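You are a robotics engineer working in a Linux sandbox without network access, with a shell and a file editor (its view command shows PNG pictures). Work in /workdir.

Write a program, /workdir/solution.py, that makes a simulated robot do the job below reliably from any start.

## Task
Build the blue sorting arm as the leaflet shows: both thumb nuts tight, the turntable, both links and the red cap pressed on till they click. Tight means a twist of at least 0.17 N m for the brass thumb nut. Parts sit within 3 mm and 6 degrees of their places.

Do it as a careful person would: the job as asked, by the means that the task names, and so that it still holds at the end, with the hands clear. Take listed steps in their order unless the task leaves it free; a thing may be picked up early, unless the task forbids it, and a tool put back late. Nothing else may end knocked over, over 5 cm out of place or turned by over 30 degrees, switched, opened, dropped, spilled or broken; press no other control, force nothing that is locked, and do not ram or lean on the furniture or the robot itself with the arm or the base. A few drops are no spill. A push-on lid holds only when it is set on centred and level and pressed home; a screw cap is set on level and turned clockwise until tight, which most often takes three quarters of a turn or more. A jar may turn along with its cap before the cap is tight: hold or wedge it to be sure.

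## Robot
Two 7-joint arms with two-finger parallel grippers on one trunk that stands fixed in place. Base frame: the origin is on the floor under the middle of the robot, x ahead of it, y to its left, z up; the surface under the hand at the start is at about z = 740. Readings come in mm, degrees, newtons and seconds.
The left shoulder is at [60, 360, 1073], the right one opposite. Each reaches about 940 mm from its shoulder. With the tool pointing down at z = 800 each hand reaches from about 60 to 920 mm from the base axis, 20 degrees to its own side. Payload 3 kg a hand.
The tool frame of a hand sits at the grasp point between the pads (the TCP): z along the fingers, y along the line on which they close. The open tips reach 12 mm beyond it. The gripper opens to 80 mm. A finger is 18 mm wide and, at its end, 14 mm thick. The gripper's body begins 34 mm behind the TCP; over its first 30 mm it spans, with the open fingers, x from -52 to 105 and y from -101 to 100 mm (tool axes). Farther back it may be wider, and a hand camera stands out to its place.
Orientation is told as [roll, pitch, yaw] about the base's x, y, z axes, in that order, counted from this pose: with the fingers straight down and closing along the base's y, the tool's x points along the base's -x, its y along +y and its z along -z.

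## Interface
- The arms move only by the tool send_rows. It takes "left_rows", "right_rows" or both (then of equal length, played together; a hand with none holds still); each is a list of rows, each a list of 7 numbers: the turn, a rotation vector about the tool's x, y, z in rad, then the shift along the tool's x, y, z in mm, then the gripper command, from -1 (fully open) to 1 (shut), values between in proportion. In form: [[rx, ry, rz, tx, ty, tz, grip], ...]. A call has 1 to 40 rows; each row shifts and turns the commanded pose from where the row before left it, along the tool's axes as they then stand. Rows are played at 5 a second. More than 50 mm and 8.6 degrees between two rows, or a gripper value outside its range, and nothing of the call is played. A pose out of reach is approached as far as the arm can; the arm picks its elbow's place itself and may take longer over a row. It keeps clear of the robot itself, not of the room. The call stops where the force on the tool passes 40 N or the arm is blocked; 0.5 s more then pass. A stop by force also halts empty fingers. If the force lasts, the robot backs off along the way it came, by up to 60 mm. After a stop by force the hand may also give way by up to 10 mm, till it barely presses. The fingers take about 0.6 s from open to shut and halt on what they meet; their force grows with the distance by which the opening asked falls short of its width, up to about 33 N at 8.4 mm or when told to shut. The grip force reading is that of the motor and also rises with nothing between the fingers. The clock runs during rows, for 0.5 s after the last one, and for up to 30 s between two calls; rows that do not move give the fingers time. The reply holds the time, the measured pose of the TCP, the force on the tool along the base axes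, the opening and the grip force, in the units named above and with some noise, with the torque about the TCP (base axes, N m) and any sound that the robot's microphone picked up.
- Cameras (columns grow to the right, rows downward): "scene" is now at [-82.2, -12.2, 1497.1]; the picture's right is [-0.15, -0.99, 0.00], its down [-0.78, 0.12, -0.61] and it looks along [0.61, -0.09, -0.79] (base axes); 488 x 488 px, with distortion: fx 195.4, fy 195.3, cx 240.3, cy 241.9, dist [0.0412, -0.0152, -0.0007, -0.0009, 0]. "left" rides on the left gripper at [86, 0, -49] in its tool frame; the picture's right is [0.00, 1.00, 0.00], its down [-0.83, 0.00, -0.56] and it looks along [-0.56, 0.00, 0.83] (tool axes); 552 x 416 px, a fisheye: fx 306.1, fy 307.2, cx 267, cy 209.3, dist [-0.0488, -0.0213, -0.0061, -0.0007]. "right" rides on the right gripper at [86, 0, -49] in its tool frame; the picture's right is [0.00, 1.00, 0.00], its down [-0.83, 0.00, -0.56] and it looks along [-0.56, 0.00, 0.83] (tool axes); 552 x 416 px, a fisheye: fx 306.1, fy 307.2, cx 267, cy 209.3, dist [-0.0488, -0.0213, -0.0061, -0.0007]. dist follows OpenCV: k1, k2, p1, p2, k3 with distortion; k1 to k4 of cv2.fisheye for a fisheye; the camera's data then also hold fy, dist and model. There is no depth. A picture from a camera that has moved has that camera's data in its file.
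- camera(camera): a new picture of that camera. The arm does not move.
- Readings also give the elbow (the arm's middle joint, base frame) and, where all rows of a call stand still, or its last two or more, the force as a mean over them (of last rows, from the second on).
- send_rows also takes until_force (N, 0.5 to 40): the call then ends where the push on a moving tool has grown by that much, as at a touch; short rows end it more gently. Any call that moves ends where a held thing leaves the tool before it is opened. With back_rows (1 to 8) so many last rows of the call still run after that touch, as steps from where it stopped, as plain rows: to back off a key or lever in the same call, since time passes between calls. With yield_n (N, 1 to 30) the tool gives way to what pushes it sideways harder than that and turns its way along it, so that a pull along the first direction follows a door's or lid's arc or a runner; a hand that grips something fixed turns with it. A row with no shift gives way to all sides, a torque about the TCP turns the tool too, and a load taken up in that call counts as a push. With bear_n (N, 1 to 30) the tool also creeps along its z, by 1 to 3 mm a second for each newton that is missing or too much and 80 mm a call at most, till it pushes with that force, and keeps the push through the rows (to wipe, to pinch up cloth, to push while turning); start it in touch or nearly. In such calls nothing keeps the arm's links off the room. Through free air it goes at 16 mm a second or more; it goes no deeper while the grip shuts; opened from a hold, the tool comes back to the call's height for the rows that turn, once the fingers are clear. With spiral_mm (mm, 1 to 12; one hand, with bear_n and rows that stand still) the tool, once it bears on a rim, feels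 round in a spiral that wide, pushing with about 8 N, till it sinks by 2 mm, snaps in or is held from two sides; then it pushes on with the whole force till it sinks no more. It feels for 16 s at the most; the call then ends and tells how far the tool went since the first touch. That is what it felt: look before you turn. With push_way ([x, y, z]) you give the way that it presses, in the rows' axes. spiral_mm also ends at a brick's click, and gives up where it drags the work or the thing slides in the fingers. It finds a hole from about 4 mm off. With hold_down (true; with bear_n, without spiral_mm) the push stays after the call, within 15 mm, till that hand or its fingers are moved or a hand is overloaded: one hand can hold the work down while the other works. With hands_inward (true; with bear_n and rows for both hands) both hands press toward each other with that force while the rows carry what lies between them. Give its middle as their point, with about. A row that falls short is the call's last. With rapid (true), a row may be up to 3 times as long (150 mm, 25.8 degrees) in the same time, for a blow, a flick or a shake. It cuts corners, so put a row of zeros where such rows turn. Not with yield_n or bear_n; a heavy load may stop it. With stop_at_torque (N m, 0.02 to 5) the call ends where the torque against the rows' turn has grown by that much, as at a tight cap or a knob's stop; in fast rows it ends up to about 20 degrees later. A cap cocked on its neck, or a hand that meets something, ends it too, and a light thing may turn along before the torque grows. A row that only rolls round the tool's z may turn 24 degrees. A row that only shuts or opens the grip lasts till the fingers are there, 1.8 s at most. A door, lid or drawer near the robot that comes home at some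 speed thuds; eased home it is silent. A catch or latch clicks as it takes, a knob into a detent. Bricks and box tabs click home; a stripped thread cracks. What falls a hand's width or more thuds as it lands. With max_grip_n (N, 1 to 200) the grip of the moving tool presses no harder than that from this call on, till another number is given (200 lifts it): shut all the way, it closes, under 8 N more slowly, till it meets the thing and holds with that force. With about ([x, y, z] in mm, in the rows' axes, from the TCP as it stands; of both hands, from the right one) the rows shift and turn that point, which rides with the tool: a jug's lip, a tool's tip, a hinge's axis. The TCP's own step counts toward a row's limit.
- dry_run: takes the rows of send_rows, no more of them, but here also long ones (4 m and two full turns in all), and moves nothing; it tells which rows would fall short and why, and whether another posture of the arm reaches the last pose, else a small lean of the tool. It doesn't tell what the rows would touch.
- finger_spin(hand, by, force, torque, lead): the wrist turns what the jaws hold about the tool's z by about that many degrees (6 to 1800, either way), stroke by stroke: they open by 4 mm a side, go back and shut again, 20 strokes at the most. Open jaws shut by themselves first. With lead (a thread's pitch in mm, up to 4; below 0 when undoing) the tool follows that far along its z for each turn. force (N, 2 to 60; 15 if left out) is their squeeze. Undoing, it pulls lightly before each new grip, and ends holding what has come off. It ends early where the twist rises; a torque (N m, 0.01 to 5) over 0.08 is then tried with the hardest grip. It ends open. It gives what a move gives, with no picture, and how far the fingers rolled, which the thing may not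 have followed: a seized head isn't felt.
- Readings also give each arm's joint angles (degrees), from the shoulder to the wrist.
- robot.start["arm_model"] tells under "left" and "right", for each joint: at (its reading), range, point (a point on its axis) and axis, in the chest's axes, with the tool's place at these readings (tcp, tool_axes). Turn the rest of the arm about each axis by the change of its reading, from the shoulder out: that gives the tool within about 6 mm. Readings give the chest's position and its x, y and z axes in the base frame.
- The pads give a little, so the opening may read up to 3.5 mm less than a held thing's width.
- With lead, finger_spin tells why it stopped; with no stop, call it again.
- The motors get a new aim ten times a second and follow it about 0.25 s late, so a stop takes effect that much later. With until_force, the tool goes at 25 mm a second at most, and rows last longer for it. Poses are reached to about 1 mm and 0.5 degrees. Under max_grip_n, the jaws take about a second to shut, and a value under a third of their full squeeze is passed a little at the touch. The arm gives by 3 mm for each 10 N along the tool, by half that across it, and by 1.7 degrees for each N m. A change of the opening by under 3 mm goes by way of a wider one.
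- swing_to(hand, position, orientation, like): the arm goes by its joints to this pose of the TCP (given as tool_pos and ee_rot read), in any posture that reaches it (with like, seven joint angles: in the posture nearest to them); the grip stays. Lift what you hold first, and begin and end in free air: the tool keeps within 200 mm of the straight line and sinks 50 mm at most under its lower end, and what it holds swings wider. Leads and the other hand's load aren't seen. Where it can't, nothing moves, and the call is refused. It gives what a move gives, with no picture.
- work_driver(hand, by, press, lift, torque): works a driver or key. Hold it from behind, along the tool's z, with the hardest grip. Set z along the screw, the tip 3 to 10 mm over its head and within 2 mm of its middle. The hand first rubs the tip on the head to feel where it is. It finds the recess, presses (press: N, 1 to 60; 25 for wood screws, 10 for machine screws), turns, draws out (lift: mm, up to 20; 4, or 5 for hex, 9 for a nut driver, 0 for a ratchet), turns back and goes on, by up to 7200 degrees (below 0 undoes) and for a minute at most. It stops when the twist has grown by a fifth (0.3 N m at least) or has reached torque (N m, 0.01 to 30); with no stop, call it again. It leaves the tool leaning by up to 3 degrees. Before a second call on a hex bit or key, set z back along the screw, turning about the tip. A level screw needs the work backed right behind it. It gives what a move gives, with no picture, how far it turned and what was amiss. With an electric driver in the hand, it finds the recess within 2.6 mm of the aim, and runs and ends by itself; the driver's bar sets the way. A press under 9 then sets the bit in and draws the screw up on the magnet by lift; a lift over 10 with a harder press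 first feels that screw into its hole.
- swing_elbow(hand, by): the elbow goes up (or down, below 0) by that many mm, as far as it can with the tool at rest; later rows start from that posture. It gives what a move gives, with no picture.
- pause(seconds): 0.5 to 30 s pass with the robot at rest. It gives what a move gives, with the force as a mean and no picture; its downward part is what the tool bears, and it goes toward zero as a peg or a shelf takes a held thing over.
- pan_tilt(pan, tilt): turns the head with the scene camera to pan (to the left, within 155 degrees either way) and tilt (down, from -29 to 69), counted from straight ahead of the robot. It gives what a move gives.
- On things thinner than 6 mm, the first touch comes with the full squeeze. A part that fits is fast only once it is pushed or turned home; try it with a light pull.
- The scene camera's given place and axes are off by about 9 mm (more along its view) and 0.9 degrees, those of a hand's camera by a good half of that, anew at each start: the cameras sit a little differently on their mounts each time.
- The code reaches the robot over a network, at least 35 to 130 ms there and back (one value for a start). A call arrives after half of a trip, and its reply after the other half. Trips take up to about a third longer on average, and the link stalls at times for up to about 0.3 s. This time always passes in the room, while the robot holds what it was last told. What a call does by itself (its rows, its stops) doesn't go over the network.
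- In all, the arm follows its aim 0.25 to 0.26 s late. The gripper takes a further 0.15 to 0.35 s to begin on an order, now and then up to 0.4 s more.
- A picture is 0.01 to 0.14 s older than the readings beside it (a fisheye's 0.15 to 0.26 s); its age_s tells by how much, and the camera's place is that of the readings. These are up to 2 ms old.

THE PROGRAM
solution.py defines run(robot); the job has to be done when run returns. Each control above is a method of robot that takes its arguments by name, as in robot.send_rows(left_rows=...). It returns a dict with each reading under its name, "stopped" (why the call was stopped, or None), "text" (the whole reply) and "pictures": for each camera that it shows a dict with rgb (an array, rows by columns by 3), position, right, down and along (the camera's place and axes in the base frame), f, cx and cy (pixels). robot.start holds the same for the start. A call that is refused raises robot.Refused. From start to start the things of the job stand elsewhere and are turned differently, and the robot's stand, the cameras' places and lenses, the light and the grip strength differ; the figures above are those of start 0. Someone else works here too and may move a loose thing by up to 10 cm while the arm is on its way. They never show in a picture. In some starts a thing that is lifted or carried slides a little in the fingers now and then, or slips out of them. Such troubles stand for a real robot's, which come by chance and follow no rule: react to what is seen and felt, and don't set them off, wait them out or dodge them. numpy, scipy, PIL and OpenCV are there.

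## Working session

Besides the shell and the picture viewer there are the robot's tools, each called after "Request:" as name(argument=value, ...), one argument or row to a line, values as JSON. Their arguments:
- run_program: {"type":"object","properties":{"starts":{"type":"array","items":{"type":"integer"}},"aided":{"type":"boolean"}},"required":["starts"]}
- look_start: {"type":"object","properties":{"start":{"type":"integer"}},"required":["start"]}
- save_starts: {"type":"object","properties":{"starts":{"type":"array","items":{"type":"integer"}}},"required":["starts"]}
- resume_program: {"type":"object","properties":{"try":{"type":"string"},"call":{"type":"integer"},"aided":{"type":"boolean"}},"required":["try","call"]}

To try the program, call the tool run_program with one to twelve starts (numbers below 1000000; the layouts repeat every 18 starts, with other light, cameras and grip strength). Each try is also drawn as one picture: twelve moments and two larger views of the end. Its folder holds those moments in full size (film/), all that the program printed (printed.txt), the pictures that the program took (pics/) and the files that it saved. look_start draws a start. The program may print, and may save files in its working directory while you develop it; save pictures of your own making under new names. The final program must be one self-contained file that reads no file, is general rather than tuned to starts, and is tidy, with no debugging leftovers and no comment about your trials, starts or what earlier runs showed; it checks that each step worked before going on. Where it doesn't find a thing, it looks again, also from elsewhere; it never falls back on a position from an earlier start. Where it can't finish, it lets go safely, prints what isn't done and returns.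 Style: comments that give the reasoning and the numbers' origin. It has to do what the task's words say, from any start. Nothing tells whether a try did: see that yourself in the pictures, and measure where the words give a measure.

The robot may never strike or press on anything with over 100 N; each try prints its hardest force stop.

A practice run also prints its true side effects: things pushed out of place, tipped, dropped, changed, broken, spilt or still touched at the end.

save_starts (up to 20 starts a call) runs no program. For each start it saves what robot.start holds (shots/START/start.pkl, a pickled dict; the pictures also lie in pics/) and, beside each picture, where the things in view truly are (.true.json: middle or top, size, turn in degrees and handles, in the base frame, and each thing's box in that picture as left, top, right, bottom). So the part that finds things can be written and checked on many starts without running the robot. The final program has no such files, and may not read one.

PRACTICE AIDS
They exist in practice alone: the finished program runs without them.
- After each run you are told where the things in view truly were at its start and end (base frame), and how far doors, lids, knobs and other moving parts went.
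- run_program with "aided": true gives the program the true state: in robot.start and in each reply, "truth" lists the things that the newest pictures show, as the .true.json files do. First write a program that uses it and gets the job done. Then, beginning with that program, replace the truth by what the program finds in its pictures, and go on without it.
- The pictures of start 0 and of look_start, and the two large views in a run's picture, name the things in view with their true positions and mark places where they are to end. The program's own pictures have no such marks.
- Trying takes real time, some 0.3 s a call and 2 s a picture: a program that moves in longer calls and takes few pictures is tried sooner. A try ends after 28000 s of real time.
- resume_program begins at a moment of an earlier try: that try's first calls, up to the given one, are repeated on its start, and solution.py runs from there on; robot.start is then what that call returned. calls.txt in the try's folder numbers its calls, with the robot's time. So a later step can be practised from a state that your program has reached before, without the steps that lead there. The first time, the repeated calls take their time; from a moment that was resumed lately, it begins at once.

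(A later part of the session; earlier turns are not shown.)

```bash
cd /workdir; cat src/60_eyes.py
```

```text
# --------------------------------------------------------------------------------------------
# Looking
# --------------------------------------------------------------------------------------------

ALLOWED = np.array([3.0, 6.0])   # mm and degrees by which a part may be off its place, from the task


def pointing(place, yaw=0, pitch=0):
    """A tool pose with level fingers; a positive pitch lifts the camera."""
    return shift(place) @ spin(Z, yaw) @ spin(Y, pitch) @ POINTING_DOWN


class Eyes:
    """Takes the hand cameras where they see well, and keeps the room's things up to date."""

    def __init__(self, room):
        self.room = room
        self.active = room.arms[0]   # the arm at work; the other is parked
        self.build_views = []        # the latest pictures of the build

    def use(self, arm):
        self.park(self.room.other(arm))
        self.active = arm

    def park(self, arm):
        """Take a hand out of the way.  One that has no way out can stay, since the other arm keeps clear of it."""
        parking = self.room.parking(arm)
        if not arm.near(parking, 30, 10) and not self.room.travel_anyhow(arm, parking):
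            print(f'the {arm.side} hand has no clear way out')

    def picture(self, arm):
        rgb = arm.robot.camera(camera=arm.side)['pictures'][arm.side]['rgb']
        return View(rgb, arm.camera, arm.pose, [a.hand(a is arm) for a in self.room.arms])

    def look(self, arm, points, distance, earlier=(), but=None, turned=0):
        """A picture of the points from about that distance, from another side than the earlier views.

        turned: by how much the hand should also be turned from those views.  None if there is no way.
        """
        room, camera, target = self.room, arm.camera, points.mean(0)
        # The fingers fill the lower third of the picture, so the target is put above the middle.
        spots = [apply(camera.mount, reach * camera.rays(camera.centre + pixel))
                 for pixel in ((0, -55), (-100, -40), (100, -40)) for reach in (distance, 1.35 * distance)]
        turns = [pointing(target, yaw, pitch) for yaw in range(-180, 180, 20) for pitch in (-35, -18, 0, 20)]
        tools = np.array([turn @ shift(-spot) for turn in turns for spot in spots])
        joints, spare = arm.chain.solve(tools)
        eyes = (tools @ camera.mount)[:, :3, 3]
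        cost = (np.degrees(abs(joints - arm.joints)).sum(1) / 200 + np.maximum(20 - spare, 0) / 20
                + 3 * np.log(norm(eyes - target)))
        for view in earlier:
            cost += np.maximum(45 - angle(eyes - target, view.eye - target), 0) / 12
            cost += np.maximum(turned - angle(tools[:, :3, 1], view.tool[:3, 1]), 0) / 20
        free = np.flatnonzero(spare > 3)
        if len(free):
            free = free[room.gaps(arm, tools[free], joints[free]) > 14]
        blocking = [t for t in room.things(but) if t is not room.board] + [room.other(arm).hand(False)]
        ranked = []
        for i in sorted(free, key=lambda i: cost[i]):
            if len(ranked) < 20 or cost[i] < ranked[4][0]:
                hand = Thing(arm.hand(True).shape, tools[i])
                ranked = sorted([*ranked, (cost[i] + 6 * hidden(points, eyes[i], [hand, *blocking]).mean(), i)])
        return next((self.picture(arm) for _, i in ranked[:20] if room.travel(arm, tools[i])), None)

    def close_views(self, points, distance, but=None, count=2, earlier=()):
        """The earlier pictures and some more of the points, all from different sides, by the arm that is better placed."""
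        def effort(arm):
            return abs(norm(points.mean(0) - arm.chain.shoulder) - 500) - 120 * (arm is self.active)

        views, count = [*earlier], len(earlier) + count
        for arm in sorted(self.room.arms, key=effort):
            self.use(arm)
            while len(views) < count and (view := self.look(arm, points, distance, views, but)):
                views.append(view)
            if len(views) == count:
                return views
        raise Trouble('there is no place to look from')

    def overviews(self, arm, places):
        """Pictures from high above the places, with the camera lifted so as to look nearly straight down."""
        self.use(arm)
        views = []
        for x, y in places:
            poses = [pointing((x - back, y, TABLE + 310), 0, pitch) for back, pitch in ((0, 15), (50, 0), (110, -15))]
            if any(self.room.travel(arm, pose) for pose in poses):
                views.append(self.picture(arm))
        return views

    def sweep(self, arm):
        """Overviews of the arm's half of the board and the table beside it."""
        side = np.sign(arm.chain.shoulder[1])
        return self.overviews(arm, apply(self.room.base.pose, [(-40, 330 * side, 0), (0, 60 * side, 0)])[:, :2])

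    def survey(self):
        """Find the base, calibrate both cameras on it, and find the parts."""
        room, views = self.room, []
        for thing in (room.base, *room.parts):
            thing.pose = None
        for arm in room.arms[::-1]:
            side = np.sign(arm.chain.shoulder[1])
            for place in ((560, 200 * side), (500, 0), (660, 60 * side), (450, 400 * side)):
                if room.base.pose is None:
                    views = self.overviews(arm, [place])
                    room.base.pose = seek_base(views) if views else None
        if room.base.pose is None:
            raise Trouble('the base is not to be found')
        self.lay_out(views)
        close = []
        for arm in room.arms[::-1]:
            views += self.sweep(arm)
            # Views with the hand turned different ways tell the mount's error from the base's place.
            own = []
            while len(own) < 4 and (view := self.look(arm, room.base.marks + Z, 200, own, room.base, 60)):
                own.append(view)
            close += own
        cameras = [arm.camera for arm in room.arms]
        fit([room.base], views + close, [], (10, 10, 0.3, 0.1, 0.1, 3), (24, 18, 14, 10, 8, 6, 4, 3, 2, 2, 2),
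            cameras=cameras)
        if any(agreement(room.base, [v for v in views + close if v.camera is c], [])[0] < 0.6 for c in cameras):
            raise Trouble('the cameras do not agree on the base')
        self.lay_out(views)
        self.build_views = close[-2:]

        racked = [part for part in room.parts if part.rack is not None]
        for part in racked:
            part.pose = room.board.pose @ part.rack
        for part in racked:
            if refine(part, nearest_views(views + close, part.middle, 4), room.things(part), (3, 3, 1, 3, 3, 3)) < 0.5:
                part.pose = None
        doubtful = []
        for part in sorted(room.lost(), key=lambda p: (p.kind.colour == 'steel', -p.shape.radius)):
            _, share, part.pose = self.candidates(part, views + close, room.board.middle, 520)[0]
            if part.pose is not None and share < 0.7:
                doubtful.append(part)
        for part in doubtful:
            self.measure(part)
        self.find_lost()

    def lay_out(self, views):
        """The base, as it stands at first, tells where the board and its racks are."""
        room = self.room
        room.board.pose = room.racks.pose = room.base.pose
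        room.leaflet.pose = seek_leaflet(views, room.board.pose)

    def candidates(self, part, views, middle, reach, floor=None):
        """Poses that the views suggest for a part, as search gives them, the best first."""
        room, known, found = self.room, self.room.things(part), [(-math.inf, 0, None)]
        for place in patches(part.kind, views, known, room.board.pose, middle, reach, floor or TABLE + MAT):
            if not any(share > 0.65 and norm(apply(pose, part.shape.middle) - place) < part.shape.radius
                       for _, share, pose in found):
                found.append(search(part.kind, views, known, place, floor or room.floor(place), room.nests(part)))
        return sorted(found, key=lambda f: -f[0])

    def find_lost(self):
        """Look for each lost part where it was last seen, then all over the table."""
        room, wide = self.room, []
        for part in room.lost():
            last = part.last_seen
            if last is not None:
                spot = np.array([*last[:2], TABLE + 20])
                views = self.close_views(spot + 40 * np.vstack([np.eye(3, 3), -np.eye(2, 3)]), 230, count=3)
                self.recheck(views)
                # A part that fell over the build may have come to rest on top of it.
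                floors = [None] + [TABLE + h for h in (55, 85, 115) if norm(spot - room.base.middle) < 170]
                found = sorted((f for floor in floors for f in self.candidates(part, views, spot, 200, floor)),
                               key=lambda f: -f[0])
                if self.confirm(part, found):
                    continue
            wide = wide or [view for arm in room.arms for view in self.sweep(arm)]
            part.missing = not self.confirm(part, self.candidates(part, wide, room.board.middle, 600))

    def confirm(self, part, candidates):
        for _, share, pose in candidates[:3]:
            if share > 0.35:
                part.pose = pose
                if self.measure(part):
                    return True
        return False

    def measure(self, part):
        """Take two close pictures of a loose part and fit its pose; False, and the part lost, if it isn't there."""
        room, kind, start = self.room, part.kind, part.pose
        views = self.close_views(part.marks, 130 + part.shape.radius, part)
        known, place, floor = room.things(part), part.middle, max(part.bottom, TABLE)
        if part.rack is not None:
            racked = room.board.pose @ part.rack
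            if np.less(apart(kind.nearest(start, racked), racked, kind.centre), (6, 12)).all():
                part.pose = racked
                if refine(part, views, known, (2, 2, 0.3, 1.5, 1.5, 2), racked) > 0.55:
                    return True
        part.pose = start
        refine(part, views, known, FREE, start)
        share, length = agreement(part, views, known)
        found = [search(kind, views, known, place, floor if floor > TABLE + 25 else room.floor(place), room.nests(part))]
        if plausible(kind, part.pose, views, known):
            found.append((merit(share, length), share, part.pose))
        _, share, pose = max(found, key=lambda f: f[0])
        if share < 0.5:
            part.lose(place)
            return False
        # A part that is all but at rest on the floor is taken to be so, unless the pictures object.
        part.pose = kind.levelled(pose)
        part.pose = shift(0, 0, room.floor(part.middle) - part.bottom) @ part.pose
        if np.greater(apart(kind.nearest(part.pose, pose), pose, kind.centre), (3, 9)).any() \
                or refine(part, views, known, (3, 3, 0.05, 0.05, 0.05, 5)) < share - 0.04:
            part.pose = pose
        if kind is CAP:
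            self.tell_ends(part, views)
        part.pose, part.missing = kind.rolled(part.pose), False
        return True

    def tell_ends(self, cap, views):
        """The cap's outline is the same both ways up; look till an end shows which way it lies."""
        known = self.room.things(cap)
        while abs(sum(hole_votes(cap.pose, views, known))) < 0.05 and len(views) < 5:
            views = self.close_views(cap.marks, 130, cap, 1, views)
        if sum(hole_votes(cap.pose, views, known)) < 0:
            cap.pose = cap.pose @ spin(Y, 180, cap.shape.middle)

    def shown(self, part, views):
        """The share of a known part's edges that the views show about where it should be, and their length."""
        trial, known = Thing(part.shape, part.pose), self.room.things(part)
        fit([trial], views, known, (3, 3, 0.7, 1.5, 1.5, 4), (4, 3, 2))
        return agreement(trial, views, known, 1.5)

    def check(self, view, part):
        """Just before a grip: are the part and its loose neighbours still where they were measured?"""
        room, measured, middle = self.room, part.pose, part.middle
        for other in room.parts:
            if other.pose is not None and not other.fitted and norm(other.middle - middle) < 170 \
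                    and view.sees(other.marks).mean() > 0.7:
                share, length = self.shown(other, [view])
                if length > 60 and share < 0.35 and (other.kind.colour == 'steel' or colour_share(
                        other.kind, other.pose, [view], room.things(other)) < 0.4):
                    other.lose()
        if room.lost():
            raise Trouble(f'the {room.lost()[0].name} is not where it was')
        trial = Thing(part.shape, measured)
        share = refine(trial, [view], room.things(part), (3, 3, 0.3, 0.5, 0.5, 5))
        distance, turn = apart(part.kind.nearest(trial.pose, measured), measured, part.kind.centre)
        # This one picture may mislead: it is overruled when the part is measured at the same place again.
        doubted, part.doubted = part.doubted, middle
        if (share < 0.4 or distance > 2.5 or turn > 5) and (doubted is None or norm(doubted - middle) > 2):
            raise Trouble('it has moved since it was measured')
        part.doubted = None

    def recheck(self, views):
        """A part that only rests in its place can be knocked out by later work: verify any that the views miss."""
        for part in self.room.parts:
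            if part.fitted and not part.fast:
                share, length = self.shown(part, views)
                if length > 200 and share < 0.45:
                    self.verify(part)

    def measure_build(self, views):
        """Fit the base and all that is on it as one body, since it slides on the board under some 14 N."""
        room, built = self.room, self.room.built()
        others, before = [t for t in room.things() if t not in built], [t.pose for t in built]
        found = []
        for play, reaches in ((2, (4, 3, 2, 2)), (12, (24, 16, 10, 6, 4, 3, 2, 2))):
            if not found or found[0][0] < 0.55:
                for thing, pose in zip(built, before):
                    thing.pose = pose
                fit(built, views, others, (play, play, 0.1, 0.05, 0.05, play / 3), reaches)
                found.append((agreement(room.base, views, built[1:] + others)[0] - play / 200, [t.pose for t in built]))
        for thing, pose in zip(built, max(found, key=lambda f: f[0])[1]):
            thing.pose = pose

    def measure_mates(self, part, views):
        for mate in part.mates:
            fit([mate], views, self.room.things(mate), (1, 1, 0.3, 1, 1, 1), (3, 2, 2))

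    def measure_hold(self, arm, thorough=False):
        """See how the part sits in the fingers; where it may have slid, the other hand's camera looks too."""
        room, part, gripped = self.room, arm.part, arm.pose @ arm.hold
        views, known = [self.picture(arm)], room.things()
        part.pose = gripped
        share = refine(part, views, known, (1.5, 0.3, 1.5, 1, 3, 1), arm.pose)
        rival, pose = slid(part, gripped, arm.pose, views, known)
        if (thorough or share < 0.5 or (rival > share and apart(pose, part.pose, part.kind.centre)[0] > 3)
                or np.greater(apart(part.kind.nearest(part.pose, gripped), gripped, part.kind.centre), (2, 3)).any()):
            if second := self.second_view(room.other(arm), part, views):
                share, part.pose = slid(part, gripped, arm.pose, views + [second], known)
            elif rival > share + 0.04:
                share, part.pose = rival, pose
        if share < 0.37:
            part.pose = gripped
        arm.hold = inv(arm.pose) @ part.pose
        views[0].hands.append(Thing(part.shape, part.pose))
        return views[0]

    def second_view(self, arm, part, earlier):
        """A picture of a held part by the idle hand, from as near as the other hand lets it come; or None."""
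        try:
            return self.look(arm, part.marks, 170 + part.shape.radius, earlier) or self.look(arm, part.marks, 320, earlier)
        except Trouble:
            return None
        finally:
            self.park(arm)

    def verify(self, part, raised=0):
        """Look whether a part sits in its place, or so many mm above it; one that doesn't counts as loose again."""
        room, views = self.room, []
        part.fitted = False
        for leeway in (1, part.leeway):
            views = self.build_views = self.close_views(part.marks, 140 + part.shape.radius, part, earlier=views)
            self.measure_build(views)
            self.measure_mates(part, views)
            part.pose = goal = room.goal(part, raised)
            seen = refine(part, views, room.things(part), (2.5, 2.5, 2.5, 3, 3, 3), goal) > 0.45
            part.pose = part.kind.nearest(part.pose, goal)
            if seen and (room.off_goal(part, raised) < leeway * ALLOWED).all():
                part.fitted = True
                return True
        if not seen:
            part.lose(apply(goal, part.shape.middle))
        return False
```

```bash
cd /workdir; cat src/80_job.py src/77_push.py
```

```text
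# --------------------------------------------------------------------------------------------
# The job
# --------------------------------------------------------------------------------------------

PITCH = 1.0    # the nuts go down by 1 mm a turn
ATTEMPTS = 12  # carries for one part, stopovers included


class Job:
    def __init__(self, robot):
        self.room = Room([Arm(robot, side) for side in ('left', 'right')])
        self.eyes = Eyes(self.room)
        self.twist = 0.25   # N m for the nuts: half as much again as the 0.17 that the task asks for

    def go(self, arm, pose):
        self.eyes.use(arm)
        if not self.room.travel_anyhow(arm, pose):
            raise Trouble(f'the {arm.side} hand has no clear way there')

    def reach_for(self, arm, part, tool, width):
        """Bring the open fingers round a part, looking once more on the way."""
        arm.shunned.append(tool)
        arm.asked = width + SPARE
        self.go(arm, tool @ shift(-BACK * Z))
        try:
            self.eyes.check(self.eyes.picture(arm), part)
        except Trouble:
            arm.shunned.pop()
            raise
        arm.glide(tool @ shift(-4 * Z), 5, until_force=4)
        if not arm.stopped:
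            arm.settle(tool @ shift(-4 * Z), 1.0)
            arm.glide(tool, 2, until_force=4)
        if not arm.near(tool, 3, 3):
            arm.glide(arm.aim @ shift(-BACK * Z))
            raise Trouble('the fingers met something on their way to it')
        arm.shunned.pop()

    def take(self, part, carry, out):
        _, arm, tool, pose, width, _ = carry
        self.reach_for(arm, part, tool, width)
        arm.open(0)
        arm.send(still=2)
        # By the task, the opening may read up to 3.5 mm less than the width held.
        if not max(width - 4, 2) < arm.opening < width + 2:
            arm.shunned.append(tool)
            self.let_go(arm, width)
            raise Trouble(f'the fingers did not close on its {width:.0f} mm')
        # The pads have centred and squared it; the hand's miss remains along them.
        miss = untwist(inv(arm.pose) @ tool) * (1, 0, 1, 0, 1, 0)
        arm.part, arm.hold, arm.held_width = part, twist(miss) @ inv(tool) @ pose, arm.opening
        part.fitted = part.fast = False
        arm.glide(shift(out) @ arm.aim, 5, until_force=12)
        if arm.stopped:
            arm.shunned.append(tool)
            self.let_go(arm, width)
            raise Trouble('it is caught on something')

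    def let_go(self, arm, width):
        if arm.part:
            arm.part.pose, arm.part = arm.pose @ arm.hold, None
        arm.open(width + SPARE)
        arm.send(still=1)
        arm.glide(arm.aim @ shift(-BACK * Z))

    def bring(self, arm, berths, thorough):
        """Carry the held part to just before a berth and look at it there; returns the berth and its pose in it."""
        for _ in range(3):
            plan = berthing(self.room, arm, berths)
            if not plan:
                break
            berth, pose = plan
            hover = shift(-berth.way * (berth.lead + HOVER)) @ pose
            self.go(arm, hover @ inv(arm.hold))
            # The hand's own camera sees a link edge on, and so may not tell that it has sunk.
            view = self.eyes.measure_hold(arm, thorough or arm.part.kind is LINK)
            if np.less(apart(arm.pose @ arm.hold, hover), (5, 5)).all():
                if berth.final:
                    self.eyes.measure_mates(arm.part, self.eyes.build_views + [view])
                return berth, pose
        raise Trouble('the hand can not bring it there as it is held')

    def seat(self, arm, entry, home):
        """Feel the held part along the way between two tool poses; returns how far short of the end it stays."""
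        way = unit(home[:3, 3] - entry[:3, 3])

        def short():
            return (home[:3, 3] - arm.pose[:3, 3]) @ way

        arm.glide(entry, 5, until_force=4)
        if not arm.stopped:
            arm.settle(entry)
        for _ in range(4):
            arm.glide(shift(way * (short() + 2)) @ arm.aim, 2, until_force=3)
            before = short()
            if arm.clicked or before < 1.5:
                break
            # A plain push first: a spiral drags the work about when the part is already in its slot.
            arm.bear(way, 6)
            if -arm.force @ way < 3 and short() > 1.5 and not arm.clicked:   # the push has not built up yet
                arm.bear(way, 6)
            if short() > max(before - 1.5, 2.5) and not arm.clicked:
                arm.bear(way, 6, spiral_mm=3)
            if short() > before - 1.5 or short() < 1.5:
                break
        return short()

    def press(self, arm, entry, home):
        """Set a part on its upright shaft and press it till it clicks; whether it did."""
        if self.seat(arm, entry, home) < 5:
            for force in (8, 13, 18):
                if not arm.clicked:
                    arm.bear(-Z, force)
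        return arm.clicked

    def push_on(self, arm, entry, home):
        """Push a link onto its level shaft till it clicks; whether it did.

        The loose stack under the shaft gives way at 1 N, leaning by 3/4 of a degree for each mm and
        lifting the shaft's tip.  So depth tells nothing, and the link has to lean and rise along.
        The click takes 2 N, while 6 N lever the side plate up: with no click at 3.5, another aim is tried.
        """
        way = unit(home[:3, 3] - entry[:3, 3])
        across, hole = np.cross(Z, way), apply(home @ arm.hold, LINK_HOLE)
        for aside, up in ((0, 1.2), (0, 2.8), (1.6, 1.6), (-1.6, 1.6), (0, -0.3)):
            aim = shift(aside * across + up * Z)
            arm.glide(aim @ entry, 4, until_force=6)
            if arm.stopped:
                break
            arm.settle(aim @ entry)
            for depth in (-3, -1.5, 0, 1.5, 3, 4, 5, 6, 7, 8):
                if not arm.clicked and -arm.force @ way < 3.5:
                    beyond = max(depth + 1.3, 0)
                    arm.glide(aim @ shift(depth * way + 0.08 * beyond * Z) @ spin(across, 0.75 * beyond, hole) @ home, 2)
            if arm.clicked:
                arm.glide(aim @ shift(-0.6 * Z) @ home, 2)
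                break
        return arm.clicked

    def insert(self, arm, berth, pose):
        """One go at sliding the held part into a berth; where it fails, the part is drawn back."""
        part = arm.part
        entry = shift(-berth.way * (berth.lead + 3)) @ pose
        if berth.final:
            entry, pose = (part.kind.nearest(self.room.goal(part, back), pose) for back in (part.lead + 3, part.thread))
        entry, home = entry @ inv(arm.hold), pose @ inv(arm.hold)
        clicks, arm.clicked = berth.final and part.clicks, False
        if clicks:
            done = (self.push_on if part.kind is LINK else self.press)(arm, entry, home)
        else:   # half of the shortest guided way, 6 mm, tells a part that is in from one that stands on the rim
            done = self.seat(arm, entry, home) < 3
        if not done:
            farthest = arm.pose
            arm.glide(shift(-3 * berth.way) @ farthest)   # the push ends first, lest that pass for a pull
            arm.glide(shift(-berth.way * HOVER) @ entry, 4, until_force=10)
            if not arm.stopped:
                return False
            arm.glide(farthest, 3, until_force=10)   # it holds against a pull, so it is on after all
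        part.fast = clicks
        return True

    def lower(self, arm, pose):
        """Set the held part down by touch."""
        arm.glide(shift(4 * Z) @ pose @ inv(arm.hold), 4, until_force=3)
        if not arm.stopped:
            arm.glide(shift(-12 * Z) @ arm.aim, 2, until_force=3)

    def put(self, arm, berths):
        """Put the held part in a berth and let go; True if that was its final place."""
        for again in (False, True, True):
            berth, pose = self.bring(arm, berths, again)
            if not berth.lead:
                self.lower(arm, pose)
            if not berth.lead or self.insert(arm, berth, pose):
                self.let_go(arm, arm.held_width + 0.5)
                return berth.final
        arm.part.balked = berth.final
        raise Trouble('it does not go in')

    def push(self, part, arm, tool, move):
        """Push a part along with the shut fingers; 4 N end it, well before the base would slide."""
        self.reach_for(arm, part, tool, -SPARE)
        arm.shunned.append(tool)
        for _ in range(8):   # a mere bump against the part ends the call too, but leaves no force
            arm.glide(shift(move + 4 * unit(move)) @ tool, 4, until_force=6)
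            if not arm.stopped or norm(arm.force) > 4:
                break
        part.lose(part.middle + (arm.pose - tool)[:3, 3])
        arm.glide(shift(-4 * unit(move)) @ arm.aim)
        arm.glide(arm.aim @ shift(-BACK * Z))

    def free_hands(self):
        for arm in self.room.arms:
            if arm.part:
                self.eyes.measure_hold(arm)
                self.put(arm, Planner(self.room, arm.part).anywhere())

    def tighten(self, nut):
        """Screw a nut down from straight above, with the fingertips 2 mm short of its underside."""
        room = self.room
        grips = Grips([shift(0, 0, 14.2) @ POINTING_DOWN], [24.5], [0])
        nut.pose = shift(0, 0, max(nut.pose[2, 3] - room.goal(nut)[2, 3], 0)) @ room.goal(nut)
        stations = [Station(room, arm, nut, grips, nut.pose @ NUT.alike, HOVER * Z) for arm in room.arms]
        found = [(best[0] - 0.5 * (s.arm is self.eyes.active), s) for s in stations if (best := best_grip(grips, [s]))]
        if not found:
            raise Trouble('no hand reaches it from straight above')
        station = min(found, key=lambda f: f[0])[1]
        arm = station.arm
        self.reach_for(arm, nut, station.best(0)[0], 24.5)
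        arm.settle(station.best(0)[0])
        # Fingers that roll without taking the nut along must not run down onto the clamp plate.
        lowest = room.goal(nut)[2, 3] + 12.3
        for _ in range(4):
            turns = min((arm.pose[2, 3] - lowest) / PITCH, 3)
            if turns > 0.3 and not arm.stopped:
                # A lighter squeeze slips on the tight nut before the twist is felt to rise.
                arm.read(arm.robot.finger_spin(hand=arm.side, by=360 * turns, force=30, torque=self.twist, lead=PITCH))
                arm.aim, arm.asked = arm.pose, arm.opening
        tight = 'torque asked for' in arm.stopped
        arm.glide(arm.aim @ shift(-BACK * Z))
        if not tight:
            self.twist = max(self.twist - 0.02, 0.2)   # a weak grip may slip short of it
            raise Trouble('it did not come tight')

    def attempt(self, part):
        """One carry of the part, to its place or to a stopover."""
        eyes = self.eyes
        part.missing = False
        eyes.find_lost()
        if part.pose is None or not eyes.measure(part):
            raise Trouble('it is not to be seen')
        if not self.is_on(part):
            planner = Planner(self.room, part)
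            carry = planner.next_carry()
            if not carry:
                if push := plan_push(self.room, part):
                    return self.push(part, *push)
                part.lose()   # it may have been seen wrongly
                raise Trouble('there is no grip on it')
            self.take(part, carry, planner.out)
            if not self.put(carry.arm, [carry.berth]):
                return
            if not eyes.verify(part, part.thread):
                raise Trouble('it does not sit in its place')
        if part.thread:
            part.fitted = False
            self.tighten(part)
            if not eyes.verify(part):
                raise Trouble('it is tight, but not down on the clamp plate')
        part.pose, part.fitted = part.kind.nearest(part.pose, self.room.goal(part)), True

    def is_on(self, part):
        """Whether a part needs no more carrying: a nut is on its stud, another in its place and clicked if it should."""
        if part.thread:
            off = apply(inv(self.room.goal(part)), part.pose[:3, 3])
            return norm(off[:2]) < 4 and off[2] < part.thread + 3 and part.kind.steepness(part.pose) < 15
        return part.fast == part.clicks and (self.room.off_goal(part) < (part.leeway if part.fast else 1) * ALLOWED).all()

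    def advance(self, part):
        """One step toward having a part in its place."""
        room, eyes = self.room, self.eyes
        self.free_hands()
        if part.balked:   # the fault may be with what it goes into
            part.balked = False
            if not all([eyes.verify(mate) for mate in part.mates]):
                raise Trouble('what it goes on is out of place')
        self.attempt(part)
        if part.fitted:
            for arm in room.arms:
                arm.shunned.clear()
            last = all(part.fitted for part in room.parts)
            eyes.recheck(eyes.close_views(room.base.marks + 60 * Z, 260) if last else eyes.build_views)

    def next_part(self):
        """The first part in the leaflet's order that is not in its place, or None.

        The clamp plate can wedge on the studs with one end up.  The nut on that end draws it flat,
        while the other would lock it so: hence the nut over the higher end goes first.
        """
        room = self.room
        left = [part for part in room.parts if not part.fitted]
        if left and left[0].kind is NUT:
            up = next(part for part in room.parts if part.kind is PLATE).pose[:3, 2]
            return min((part for part in left if part.kind is NUT), key=lambda nut: room.goal(nut)[:3, 3] @ up)
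        return left[0] if left else None

    def build(self):
        """Work on one part after the other, till none is left or one has used up its attempts."""
        attempts = collections.Counter()
        while (part := self.next_part()) and attempts[part] < ATTEMPTS:
            attempts[part] += 1
            succeeds(part.name, self.advance, part)

    def finish(self):
        """Set down what is still held, and take both hands clear."""
        any(succeeds('setting down', self.free_hands) for _ in range(3))
        for arm in self.room.arms:
            any(succeeds('clearing the hands', self.eyes.park, arm) for _ in range(3))


def succeeds(what, action, *arguments):
    """Whether an action goes through.  After a Trouble, a refused call or any other fault the robot stands still."""
    try:
        action(*arguments)
    except Exception as fault:
        print(f'{what}: {fault}')
        return False
    return True


def run(robot):
    job = Job(robot)
    if any(succeeds('looking round', job.eyes.survey) for _ in range(3)):
        job.build()
    job.finish()
    left = [part.name for part in job.room.parts if not part.fitted]
    print('Not done: ' + ', '.join(left) if left else 'The sorting arm is built.')
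# --------------------------------------------------------------------------------------------
# Planning a push.  The palm is 200 mm wide and only 46 mm behind the fingertips, so no grip
# reaches a part that has fallen close to something tall; the shut fingers can mostly push it out.
# --------------------------------------------------------------------------------------------

def stances(part, way):
    """Tool poses with the shut fingertips 4 mm behind a part, to push it that way; those that turn it least first."""
    across, centre = np.cross(Z, way), apply(part.pose, part.kind.centre)
    cloud = apply(part.pose, part.shape.cloud) - centre
    angles = np.array(list(itertools.product(range(0, 360, 15), (0, 20, -20, 35, 50), (0, 20, -20))))
    turns = np.array([pointing((0, 0, 0), bearing(way) + yaw, pitch) @ spin(X, roll) for yaw, pitch, roll in angles])
    tips = moved(turns, np.array(list(itertools.product((-9, 9), (-14, 14), (12, 4)))))
    low = tips[..., 2].min(1)
    lowest = np.array([corners[corners[:, 2] < z + 3].mean(0) for corners, z in zip(tips, low)])
    nose = np.outer((tips @ way).max(1), way) + np.outer(lowest @ across, across) + np.outer(low, Z)
    tools, costs = [np.zeros((0, 4, 4))], [[]]
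    for aside, height in itertools.product((0, 8, -8, 16, -16, 26, -26, 38, -38), (1.5, 8, 16)):
        z = part.bottom + height - centre[2]
        above = cloud[cloud[:, 2] > z + 2.5]
        if (abs(above @ across - aside) < 5).any():
            rear = (above[abs(above @ across - aside) < 17] @ way).min()
            tools.append(turns.copy())
            tools[-1][:, :3, 3] = centre + (rear - 4) * way + aside * across + z * Z - nose
            costs.append(abs(angles[:, 1:]).sum(1) + 20 * abs(np.sin(np.radians(angles[:, 0]))) + 3 * abs(aside) + 2 * height)
    return np.vstack(tools)[np.argsort(np.concatenate(costs))]


def free_pushes(room, part):
    """The level shifts that a part is free to make, each with the stances from which the hand is free to follow."""
    body = apply(part.pose, part.shape.cloud) + 1.5 * Z   # lifted off what it lies on
    points, boxes = thin(room.cloud(part.middle[None], 280, part), 4.0), hand_boxes(0, 0, BACK)

    def overlap(move):
        return sum(thing.shape.inside(apply(inv(thing.pose), body + move)).sum() for thing in room.things(part))

    def clear(tools):
        left = np.flatnonzero(room.corner_gap(tools, hand_corners(boxes)) > 0.8)
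        return left[hand_gap(tools[left], boxes, points) > 3]

    for way in YAWS[:, :3, 0]:
        tools = stances(part, way)
        tools = tools[clear(tools)]
        tools = tools[hand_gap(tools, boxes, thin(body, 3.0)) > 2]
        tools = tools[::1 + len(tools) // 300]
        for move in np.outer(range(16, 121, 8), way):
            tools = tools[clear(shift(move) @ tools)]
            if not len(tools) or overlap(move) > overlap(0) + 3:
                break
            yield move, tools


def plan_push(room, part):
    """The arm, its stance and the shift that take a part to where there is most room; or None."""
    points, body = np.vstack([room.cloud(part.middle[None], 300, part), part.middle + 999]), part.marks
    tall, low = (cKDTree(points[points[:, 2] > part.bottom + height, :2]) for height in (35, 3))

    def worth(move):
        """Room for the palm and for the fingers, well within the table and off the leaflet."""
        place = apply(inv(room.board.pose), part.middle + move)[:2]
        return (min(tall.query((part.middle + move)[:2])[0], 110) + 2 * min(low.query((body + move)[:, :2])[0].min(), 22)
                - norm(place - np.clip(place, (-190, -480), (70, 420))) - 0.1 * abs(norm(move) - 60))

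    for move, tools in sorted(free_pushes(room, part), key=lambda push: -worth(push[0])):
        for arm in sorted(room.arms, key=lambda arm: norm(part.middle - arm.chain.shoulder)):
            left = [tool for tool in tools if not any(np.less(apart(tool, bad), (12, 25)).all() for bad in arm.shunned)]
            for before, after in ((SAME, SAME), (shift(move), SAME), (SAME, shift(-BACK * Z))):
                if len(left):
                    joints, spare = arm.chain.solve(before @ left @ after)
                    left = np.array(left)[(spare > 8) & (room.link_gap(arm, joints, room.parked(room.other(arm))) > 12)]
            if len(left):
                return arm, left[0], move
    return None
```

```bash
cd /workdir; cat src/70_grips.py src/75_plan.py src/40_room.py
```

```text
# --------------------------------------------------------------------------------------------
# Choosing a grip
# --------------------------------------------------------------------------------------------

BACK = 56.0    # drawn back by this, the fingertips are 10 mm clear of anything that fits before the palm
SPARE = 8.0    # by how much the fingers open wider than the part


class Grips:
    """Ways to hold a part: tool poses in the part's axes, with the width held and a cost."""

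    def __init__(self, tools, widths, costs):
        self.tools, self.widths, self.costs = np.array(tools), np.array(widths, float), np.array(costs, float)

    def tilts(self, shape, poses, slack=0):
        """For each pose of the part and each grip, how far the hand leans; infinite if too far, or into the floor."""
        floor = min(Thing(shape, poses[0]).bottom, TABLE + MAT)
        ups, index = np.unique(poses[:, 2].round(5), axis=0, return_inverse=True)
        heights = (ups @ self.tools).swapaxes(0, 1)
        tilts = np.degrees(np.arccos(np.clip(-heights[..., 2], -1, 1)))
        fits = tilts < 76 + 5 * slack
        lowest = (heights[fits, :3] @ hand_corners(hand_boxes(0, 20)).T).min(1) + heights[fits, 3]
        fits[fits] = lowest > floor + 0.3 - slack
        return np.where(fits, tilts, np.inf)[index.ravel()]

    def usable(self, shape, poses):
        kept = np.isfinite(self.tilts(shape, poses)).any(0)
        return Grips(self.tools[kept], self.widths[kept], self.costs[kept])


@functools.lru_cache(maxsize=None)
def all_grips(kind):
    """Each of the kind's holds, from every 15 degrees round its closing axis, with the pads more or less on it."""
    offsets = np.array(list(itertools.product((0, -3, 3, -5.5, 5.5, -8, 8), [0], (0, 2, 4, 6, 8, 10, 11.5))))
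    plane = np.array(list(itertools.product(np.arange(-20.5, 21), [0], np.arange(-20.5, 21))))
    found = []
    for point, axis, width, cost in kind.holds:
        first = shift(point) @ align(Y, axis)
        faces = [kind.shape.inside(apply(first, plane + k * (width / 2 - 0.9) * Y)) for k in BOTH]
        contact = apply(first, plane[faces[0] & faces[1]])   # square millimetres where both pads would bear
        for turn, over in itertools.product(range(0, 360, 15), (0, 180)):
            tool = first @ spin(Y, turn) @ spin(Z, over)
            local = apply(inv(tool), contact) + offsets[:, None]
            areas = ((abs(local[..., 0]) < 9) & (abs(local[..., 2] - 0.5) < 11.5)).sum(1)
            found += [(tool @ shift(-offset), width, cost + 40 / (area + 5) + abs(offset) @ (0.22, 0, 0.07))
                      for offset, area in zip(offsets, areas) if area >= 10]
    return Grips(*zip(*found))


class Station:
    """A place where the part is taken or set down, in any of some poses, with the cost of each grip there.

    out: the way the part goes from there, or comes.  Costs are first guessed from the tool's tilt,
    and only the promising ones are worked out.  A grip that is already taken is judged less strictly.
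    """

    def __init__(self, room, arm, part, grips, poses, out, prices=0, taking=False):
        self.room, self.arm, self.part, self.grips, self.out, self.taking = room, arm, part, grips, out, taking
        self.poses, self.slack = poses, 2.0 * (arm.part is part)
        self.costs = grips.tilts(part.shape, poses, self.slack) / (40 if taking else 20) + np.reshape(prices, (-1, 1))
        for tool in arm.shunned:
            local = np.linalg.inv(poses) @ tool
            parallel = np.tensordot(local[:, :3, :3], grips.tools[:, :3, :3], [(1, 2)] * 2) > 2.85
            self.costs += 1.5 * parallel * (norm(local[:, None, :3, 3] - grips.tools[:, :3, 3]) < 12)
        self.known, self.parked = np.isinf(self.costs), room.parked(room.other(arm))

    def points(self):
        return self.room.cloud(self.poses[:, :3, 3], 190 + 2 * self.part.shape.radius, self.part)

    def work_out(self, columns):
        """Replace the best guesses for some grips by their true costs."""
        rows = np.argsort(np.where(self.known[:, columns], np.inf, self.costs[:, columns]), 0)[:12]
        rows, columns = (a[~self.known[rows, columns]] for a in np.broadcast_arrays(rows, columns))
        self.known[rows, columns] = True
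        for width in np.unique(self.grips.widths[columns]):
            which = self.grips.widths[columns] == width
            grips = self.grips.tools[columns[which]]
            self.costs[rows[which], columns[which]] += self.cost(self.poses[rows[which]] @ grips, grips, width)

    def cost(self, tools, grips, width):
        """The price of narrow gaps and of joints near their limits; infinite where the hand doesn't fit or reach."""
        room, chain = self.room, self.arm.chain
        costs, left = np.zeros(len(tools)), np.arange(len(tools))

        def charge(test, least, ample, price):
            nonlocal left
            if len(left):
                margin = test(left) + self.slack
                costs[left] += np.where(margin < least, np.inf, price * np.maximum(1 - margin / ample, 0))
                left = left[margin >= least]

        opened, shut = hand_boxes(width, width + SPARE, BACK), hand_boxes(width, width)
        points = self.points[norm(self.points - tools[:, :3, 3].mean(0)) < 200 + np.ptp(tools[:, :3, 3], axis=0).max()]
        charge(lambda i: room.corner_gap(tools[i], hand_corners(opened)), 0.3, 2, 0.4)
        if self.taking:   # all of the part but the faces that are held
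            charge(lambda i: hand_gap(grips[i], hand_boxes(width + 6, width + SPARE, BACK), self.part.shape.cloud), 1.2, 3, 1)
        charge(lambda i: hand_gap(tools[i], opened, points), 1.0, 6, 2)
        for share in (0.4, 1):
            charge(lambda i: hand_gap(shift(share * self.out) @ tools[i], shut, points), 1.0, 4, 1)
        joints = np.zeros((len(tools), 7))

        def reach(i):
            joints[i], spare = chain.solve(tools[i])
            ends = (tools[i] @ shift(-BACK * Z), shift(self.out) @ tools[i])
            return np.min([spare] + [chain.solve(end, joints[i])[1] for end in ends], 0)

        charge(reach, 4, 25, 2)
        charge(lambda i: room.link_gap(self.arm, joints[i], self.parked), 8, 25, 1)
        return costs + 0.6 * ((joints[:, 6] - chain.middle[6]) / chain.span[6]) ** 2

    def best(self, column):
        """The tool's pose and the part's for a grip."""
        pose = self.poses[self.costs[:, column].argmin()]
        return pose @ self.grips.tools[column], pose


def best_grip(grips, stations, limit=math.inf):
    """The total cost and number of a grip within 0.5 of the cheapest, or None if there is none under the limit."""
    columns = np.arange(len(grips.costs))
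    while True:
        totals = grips.costs + sum(s.costs.min(0) for s in stations)
        settled = np.all([s.known[s.costs.argmin(0), columns] for s in stations], 0)
        done, open_ = np.where(settled, totals, np.inf), np.where(settled, np.inf, totals)
        best = done.min(initial=math.inf)
        if open_.min(initial=math.inf) >= min(best - 0.5, limit):
            return (best, done.argmin()) if best < limit else None
        batch = np.argsort(open_)[:60]
        for station in stations:
            batch = batch[~settled[batch] & (grips.costs[batch] + sum(s.costs[:, batch].min(0) for s in stations) < limit)]
            station.work_out(batch)
# --------------------------------------------------------------------------------------------
# Planning a carry
# --------------------------------------------------------------------------------------------

HOVER = 26.0   # room under a carried part when it is looked at, enough for one that has slid in the fingers

# Leans and heights at which a part may be let go; the steep ones turn a flat part right over.
LEANS = [(8, 0), (16, 0), (24, 0), *itertools.product((36, 48, 60, 68), (0, 20))]

# pose: the part's, as the grip takes it, which may be any that looks alike.
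Carry = collections.namedtuple('Carry', 'cost arm tool pose width berth')


class Berth:
    """Where a part is to be put: its poses there with their prices, the way in, and for how far it is guided."""

    def __init__(self, poses, prices=0, way=-Z, lead=0, final=False):
        self.poses, self.prices, self.way, self.lead, self.final = poses, prices, way, lead, final

    def station(self, room, arm, part, grips):
        return Station(room, arm, part, grips, self.poses, -self.way * (self.lead + HOVER), self.prices)


class Planner:
    """Plans for one part, as the room stands now."""

    def __init__(self, room, part):
        self.room, self.part, self.kind = room, part, part.kind
        # A link looks the same from both sides, but unless it has fallen it keeps facing as it was laid out.
        self.alike = self.kind.alike[:1 if self.kind is LINK and self.kind.steepness(part.pose) < 45 else None]
        goal = room.goal(part, part.thread)
        self.home = Berth(goal @ self.alike, 0, goal[:3, :3] @ part.place[:3, :3].T @ part.way,
                          part.lead - part.thread, final=True)
        # The move that frees it: up, unless it is half way home.
        self.out = (HOVER + 20) * (-self.home.way if room.off_goal(part)[0] < part.lead + 2 else Z)

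    def spots(self):
        """Level places on the board and beside it, with room for a leaning hand and in easy reach; near ones first."""
        room, radius = self.room, self.part.shape.radius
        grid = np.array(list(itertools.product(range(-200, 101, 10), range(-520, 481, 10), [0])), float)
        edge = (abs(grid - BOARD.middle) - (BOARD.high - BOARD.low) / 2)[:, :2].max(1)
        grid[edge > 0, 2] = -MAT
        grid = apply(room.board.pose, grid[(abs(edge) > radius + 10) & (grid[:, 0] > radius - 210)])
        grid = grid[room.slab_gap(grid + (radius + 5) * Z, False) > radius + 4]
        points = room.cloud(grid, 250, self.part)
        free = cKDTree(points[points[:, 2] > TABLE + MAT + 1, :2]).query(grid[:, :2])[0] - radius
        stretch = np.min([abs(norm(grid - arm.chain.shoulder) - 600) for arm in room.arms], 0)
        worth, found = np.where(free > 10, np.minimum(free, 110) - 0.2 * stretch, -np.inf), []
        while len(found) < 4 and np.isfinite(worth.max()):
            found.append(grid[worth.argmax()])
            worth[norm(grid - found[-1]) < 150] = -np.inf
        return sorted(found, key=lambda spot: norm(spot - self.part.middle))

    def stopover(self, spot, rest, yaws=YAWS):
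        """A berth on the floor.  The hand can't tilt far there, so the part may be let go leaning, if it falls back."""
        kind, leans = self.kind, [(X, 0, 0)]
        corners, height = apply(rest, kind.shape.corners), apply(rest, kind.centre)[2]
        for toward in (X, -X, Y, -Y):
            tipping = math.degrees(math.atan((corners[corners[:, 2] < 0.5] @ toward).max() / height))
            leans += [(np.cross(Z, toward), lean, lift) for lean, lift in LEANS if lean < max(0.7 * tipping, tipping - 10)]
        poses = np.array([shift(lift * Z) @ kind.grounded(spin(axis, lean) @ rest) for axis, lean, lift in leans])
        return Berth((shift(spot) @ yaws[:, None] @ poses).reshape(-1, 4, 4),
                     np.tile([(lean + lift) / 8 for _, lean, lift in leans], len(yaws)))

    def rests(self, steepest):
        return sorted((r for r in self.kind.rests if self.kind.steepness(r) <= steepest), key=self.kind.steepness)

    def racks(self):
        return [] if self.part.rack is None else [Berth(self.room.board.pose @ self.part.rack @ self.alike, 1, lead=20)]

    def uprighter(self, pose, spots):
        """Berths in which the part would stand clearly more upright than at a pose."""
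        steepest = self.kind.steepness(pose) - 35
        return [self.stopover(spot, rest) for rest in self.rests(steepest) for spot in spots] + (self.racks() if steepest > 0 else [])

    def takings(self, pose):
        """Stations for the hands that can take the part at a pose, the nearer hand first."""
        poses = pose @ self.alike
        grips = all_grips(self.kind).usable(self.part.shape, poses)
        stations = [Station(self.room, arm, self.part, grips, poses, self.out, taking=True)
                    for arm in sorted(self.room.arms, key=lambda arm: norm(pose[:3, 3] - arm.chain.shoulder))]
        return [station for station in stations if best_grip(grips, [station])]

    def carry(self, takings, berths, limit=math.inf):
        """The cheapest carry from one of the stations to one of the berths, or None."""
        plan = None
        for taking, berth in itertools.product(takings, berths):
            arm, grips = taking.arm, taking.grips
            if found := best_grip(grips, [taking, berth.station(self.room, arm, self.part, grips)], limit):
                plan, limit = Carry(found[0], arm, *taking.best(found[1]), grips.widths[found[1]], berth), found[0] - 0.3
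        return plan

    def detour(self, takings, steepest):
        """A carry to a stopover, with the part so turned there that the next carry takes it home or more upright."""
        for rest, spot in itertools.product(self.rests(steepest), self.spots):
            onward, plan, limit = [self.home, *self.uprighter(rest, [spot])], None, math.inf
            for yaws in [YAWS] if self.kind.round and abs(rest[2, 2]) > 0.99 else YAWS[:, None]:
                berth = self.stopover(spot, rest, yaws)
                if (first := self.carry(takings, [berth], limit - 3)) \
                        and (second := self.carry(self.takings(berth.poses[0]), onward, limit - first.cost)):
                    plan, limit = first, first.cost + second.cost - 0.5
            if plan:
                return plan
        return None

    def next_carry(self):
        """Straight home if a fair grip allows it; else to a place where the part stands more upright, or more freely."""
        pose, steepness = self.part.pose, self.kind.steepness(self.part.pose)
        for turn in (0, 10, 20) if self.kind.round else (0,):   # a round part is also tried between its 12 steps
            if here := self.takings(pose @ spin(Z, turn)):
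                return (self.carry(here, [self.home], 9) or self.carry(here, self.uprighter(pose, []), 9)
                        or self.detour(here, steepness - 35) or self.carry(here, [self.home])
                        or self.carry(here, self.uprighter(pose, self.spots)) or self.detour(here, 180))
        # It may lean farther than the hand can.  The pads still hold it if they meet it halfway, good enough for a stopover.
        up = max((k * axis for k in BOTH for axis in pose[:3, :3].T), key=lambda axis: axis[2])
        halfway = Thing(self.part.shape, align(up, up + Z, self.part.middle) @ pose)
        here = self.takings(shift((self.part.bottom - halfway.bottom) * Z) @ halfway.pose) if angle(up, Z) < 36 else []
        return self.detour(here, steepness - 35) or self.detour(here, 180) if here else None

    def anywhere(self):
        """Berths for the part in the fingers; at worst it is put down as it hangs, from a little height."""
        berths = self.racks()
        hanging = self.kind.grounded(frame(self.part.pose[:3, :3]))
        for i, spot in enumerate(self.spots):
            for rest in self.kind.rests:
                berths.append(self.stopover(spot, rest))
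                berths[-1].prices += i + self.kind.steepness(rest) / 20
            berths += [Berth(shift(spot + height * Z) @ YAWS @ hanging, 10 + i + height) for height in (0, 8, 20)]
        return berths


def berthing(room, arm, berths):
    """The cheapest (berth, part's pose there) for the part in the fingers, or None."""
    grips, plan, limit = Grips([inv(arm.hold)], [round(arm.held_width + 0.5)], [0]), None, math.inf
    for berth in berths:
        station = berth.station(room, arm, arm.part, grips)
        if found := best_grip(grips, [station], limit):
            limit, plan = found[0], (berth, station.best(0)[1])
    return plan
# --------------------------------------------------------------------------------------------
# What is known of the room, and ways through it
# --------------------------------------------------------------------------------------------

class Room:
    def __init__(self, arms):
        self.arms = arms
        self.base, self.board, self.racks, self.leaflet = (Thing(s) for s in (BASE, BOARD, RACKS, LEAFLET))
        self.parts = leaflet_steps()

    def other(self, arm):
        return self.arms[arm is self.arms[0]]

    def things(self, but=None):
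        """All that stands at a known place."""
        held = [arm.part for arm in self.arms]
        return [t for t in (self.base, self.board, self.racks, self.leaflet, *self.parts)
                if t.pose is not None and t is not but and t not in held]

    def cloud(self, near, reach, but=None):
        """Surface points of the things, as far as they are within reach of any of the near points."""
        points = np.vstack([np.zeros((0, 3))] + [apply(t.pose, t.shape.cloud) for t in self.things(but)])
        return points[np.isfinite(cKDTree(near).query(points, distance_upper_bound=reach)[0])]

    def lost(self):
        return [part for part in self.parts if part.pose is None and not part.missing]

    def built(self):
        return [self.base] + [part for part in self.parts if part.fitted]

    def goal(self, part, back=0):
        """Where a part belongs, or so many mm before that on its way in.

        Its mates have some play, so they tell where it goes and, unless round, how it is turned.
        Its height is better known from the sizes than from pictures.
        """
        place = shift(-back * part.way) @ part.place
        guides = [mate.pose @ inv(mate.place) for mate in part.mates]
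        turns = [guide for guide, mate in zip(guides, part.mates) if not mate.kind.round] or [self.base.pose]
        x, y, _ = np.mean([apply(guide, place[:3, 3]) for guide in guides or [self.base.pose]], 0)
        axes = spin(Z, bearing(sum(turn[:3, 0] for turn in turns))) @ place
        return frame(axes[:3, :3], (x, y, TABLE + MAT + place[2, 3]))

    def nests(self, part):
        """The poses in which a part is held up: in its rack, and in its place once its turn has come."""
        due = all(p.fitted or p.kind is part.kind for p in self.parts[:self.parts.index(part)])
        holders = (self.board, part.rack), (self.base, part.place if due else None)
        return [holder.pose @ pose for holder, pose in holders if pose is not None]

    def off_goal(self, part, back=0):
        """Distance and angle by which a part is off its place."""
        goal = self.goal(part, back)
        return np.array(apart(part.kind.nearest(part.pose, goal), goal, part.kind.centre))

    def slab_gap(self, points, wary=True):
        """How far points stay from the table, the board and its surrounds, the base's plate and the leaflet.

        While a part's place is not known, all below the top of the tallest part counts as solid.
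        """
        gap = points[..., 2] - TABLE - (85 if wary and self.lost() else 0)
        slabs = [(self.base.pose, BASE.bodies[0]), (self.leaflet.pose, BEHIND_LEAFLET)]
        for pose, slab in slabs + [(self.board.pose, slab) for slab in BOARD.bodies + SURROUNDS]:
            if pose is not None:
                local = apply(inv(pose), points) - slab.corners.mean(0)
                gap = np.minimum(gap, (abs(local) - np.ptp(slab.corners, axis=0) / 2).max(-1))
        return gap

    def floor(self, point):
        """Height of the table, board or base's plate under a point."""
        heights = TABLE + np.arange(20, -1, -0.5)
        column = np.c_[np.tile(point[:2], (len(heights), 1)), heights]
        return heights[np.argmax(self.slab_gap(column, False) <= 0.25)]

    def corner_gap(self, tools, corners):
        return self.slab_gap(moved(tools, corners)).min(-1)

    def parking(self, arm):
        """Where an idle hand waits: beside the board, as far out as the wall allows, clear of the other arm and the view."""
        side = np.sign(arm.chain.shoulder[1])
        out = 430 if self.board.pose is None else np.clip(480 + side * self.board.pose[1, 3], 400, 600)
        return shift(370, side * out, 1080) @ POINTING_DOWN

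    def parked(self, arm):
        return arm.chain.solve(self.parking(arm)[None])[0][0]

    def link_gap(self, arm, joints, other_joints):
        """How far the links behind the gripper stay from the things, and the whole arm from the other one."""
        balls = arm.chain.balls(joints)
        gap = self.slab_gap(balls) - LINK_RADIUS
        low = balls[..., 2] < TABLE + 260   # nothing but the leaflet is higher than 180
        if low.any():
            points = self.cloud(balls[low], 120)
            if len(points):
                gap[low] = np.minimum(gap[low], cKDTree(points).query(balls[low])[0] - LINK_RADIUS)
        mine, theirs = (np.concatenate([a.chain.balls(q), self.hand_balls(a, q)], 1)
                        for a, q in ((arm, joints), (self.other(arm), other_joints[None])))
        return np.minimum(gap.min(1), norm(mine[:, :, None] - theirs[0]).min((1, 2)) - 2 * LINK_RADIUS - 15)

    @staticmethod
    def hand_balls(arm, joints):
        return moved(arm.chain.place(joints)[2], np.array([(0, 55, -65), (0, -55, -65), (55, 0, -65), (0, 0, -35)]))

    def gaps(self, arm, tools, joints):
        """Clearance of the whole arm, and of the part it holds, at each tool pose."""
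        boxes = hand_boxes(0, round(max(arm.opening, arm.asked)))
        points = self.cloud(tools[:, :3, 3] - 30 * tools[:, :3, 2], 175)
        gap = np.minimum.reduce([hand_gap(tools, boxes, points), self.corner_gap(tools, hand_corners(boxes)),
                                 self.link_gap(arm, joints, self.other(arm).joints)])
        if arm.part:
            load = apply(arm.hold, thin(arm.part.shape.cloud, 5.0))
            gap = np.minimum(gap, self.corner_gap(tools, load))
            if len(points):
                gap = np.minimum(gap, cKDTree(points).query(moved(tools, load), distance_upper_bound=60)[0].min(1))
        return gap

    def routes(self, arm, end):
        """Clear ways to a tool pose: straight, then over ever higher arches; by rows, then with swings.

        Each is (poses for rows, postures to swing through, poses for more rows).
        """
        chain, start = arm.chain, arm.aim
        posture, spare = chain.solve(end[None])
        low, top = sorted((start[2, 3], end[2, 3]))
        heights = [low + lift for lift in (50, 110) if low + lift < top - 30] + [top]
        heights += [top + lift for lift in (30, 70, 120, 190) if top + lift < 1160]
        arches = [[shift(0, 0, max(height - pose[2, 3], 0)) @ pose for pose in (start, end)] for height in heights]
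        for swung, (a, b) in itertools.product((False, True), [(start, end), *arches] if spare[0] > 0 else []):
            up, down = [start, *between(start, a, 11)], between(b, end, 11)
            rising, over = chain.follow(up, arm.joints), chain.solve(b[None], posture)[0][0]
            # Turning as the joints would, rather than the short way, keeps the wrist within its range.
            count = 2 + int(max(norm(b[:3, 3] - a[:3, 3]) / 11, np.degrees(abs(over - rising[-1])).sum() / 5))
            crossing = np.linspace(rising[-1], over, count)
            across = chain.place(crossing)[2]
            if not swung:
                across[:, :3, 3] = np.linspace(a[:3, 3], b[:3, 3], count)
                crossing = chain.follow(across, rising[-1])
            tools = np.array([*up, *across, *down])
            joints = np.vstack([rising, crossing, chain.follow(down, crossing[-1])])
            # The robot can shift a few degrees from a joint at its limit to the others.
            if chain.spare(tools, joints, 0.03)[len(up) + 3:].min(initial=0) < -5:
                continue
            # An upper arm twisted by 90 degrees flips over as it passes upright; rows must keep well short of that.
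            if not swung and (abs(joints[:, 2]).max() > math.radians(48) or abs(joints[-1] - posture).max() > math.radians(38)):
                continue
            gap = self.gaps(arm, tools, joints)
            # 16 mm of room on the way, twice that in a swing; near its ends rather less than they have themselves.
            gone = np.cumsum(np.r_[0, norm(np.diff(tools[:, :3, 3], axis=0))])
            wanted = np.minimum(*(min(own - 1, 0.6 * own) + 0.1 * np.maximum(far - 15, 0)
                                  for own, far in ((gap[0], gone), (gap[-1], gone[-1] - gone))))
            first, last = len(up), len(up) + count - 1
            if (gap < np.minimum(wanted, 16)).any() or (swung and gap[first:last + 1].min() < 32):
                continue
            if swung:   # in pieces, since a long swing would stray farther from the straight line than the robot allows
                pieces = 1 + int(abs(over - rising[-1])[:6].max() / math.radians(50))
                yield (self.paced(tools[:first], gap), np.linspace(rising[-1], over, pieces + 1)[1:],
                       self.paced(tools[last:], gap[last:]))
            else:
                yield self.paced(tools, gap), [], []

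    @staticmethod
    def paced(tools, gap):
        """Thin a dense way out to rows: long ones in the open, short ones near things."""
        kept = [0]
        for i in range(1, len(tools) - 1):
            distance, turn = apart(tools[kept[-1]], tools[i + 1])
            if distance > np.clip(gap[kept[-1]:i + 3].min(), 12, 46) or turn > 8.2:
                kept.append(i)
        return [tools[i] for i in kept[1:]] + [tools[-1]]

    def travel(self, arm, pose):
        """Take the hand to a pose by a clear way; False where there is none."""
        def walk(way):
            if not arm.reaches(way):
                return False
            arm.send([p for a, b in zip([arm.aim, *way], way) for p in between(a, b, 48, 8.4)])
            if arm.stopped or not arm.near(way[-1], 20, 6):
                raise Trouble(f'the {arm.side} hand was stopped on its way ({arm.stopped or "out of reach"})')
            return True

        for first, postures, last in self.routes(arm, pose):
            if walk(first):
                return not last or (all(arm.swing(joints) for joints in postures) and walk(last))
        return False

    def travel_anyhow(self, arm, pose):
        """Travel to a pose; where no way is clear, by way of an easy posture high over the arm's own side."""
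        side = np.sign(arm.chain.shoulder[1])
        hubs = [shift(x, side * y, z) @ POINTING_DOWN for x, y, z in ((450, 200, 1060), (400, 330, 1130), (520, 60, 1000))]
        return self.travel(arm, pose) or any(self.travel(arm, hub) and self.travel(arm, pose) for hub in hubs)
```

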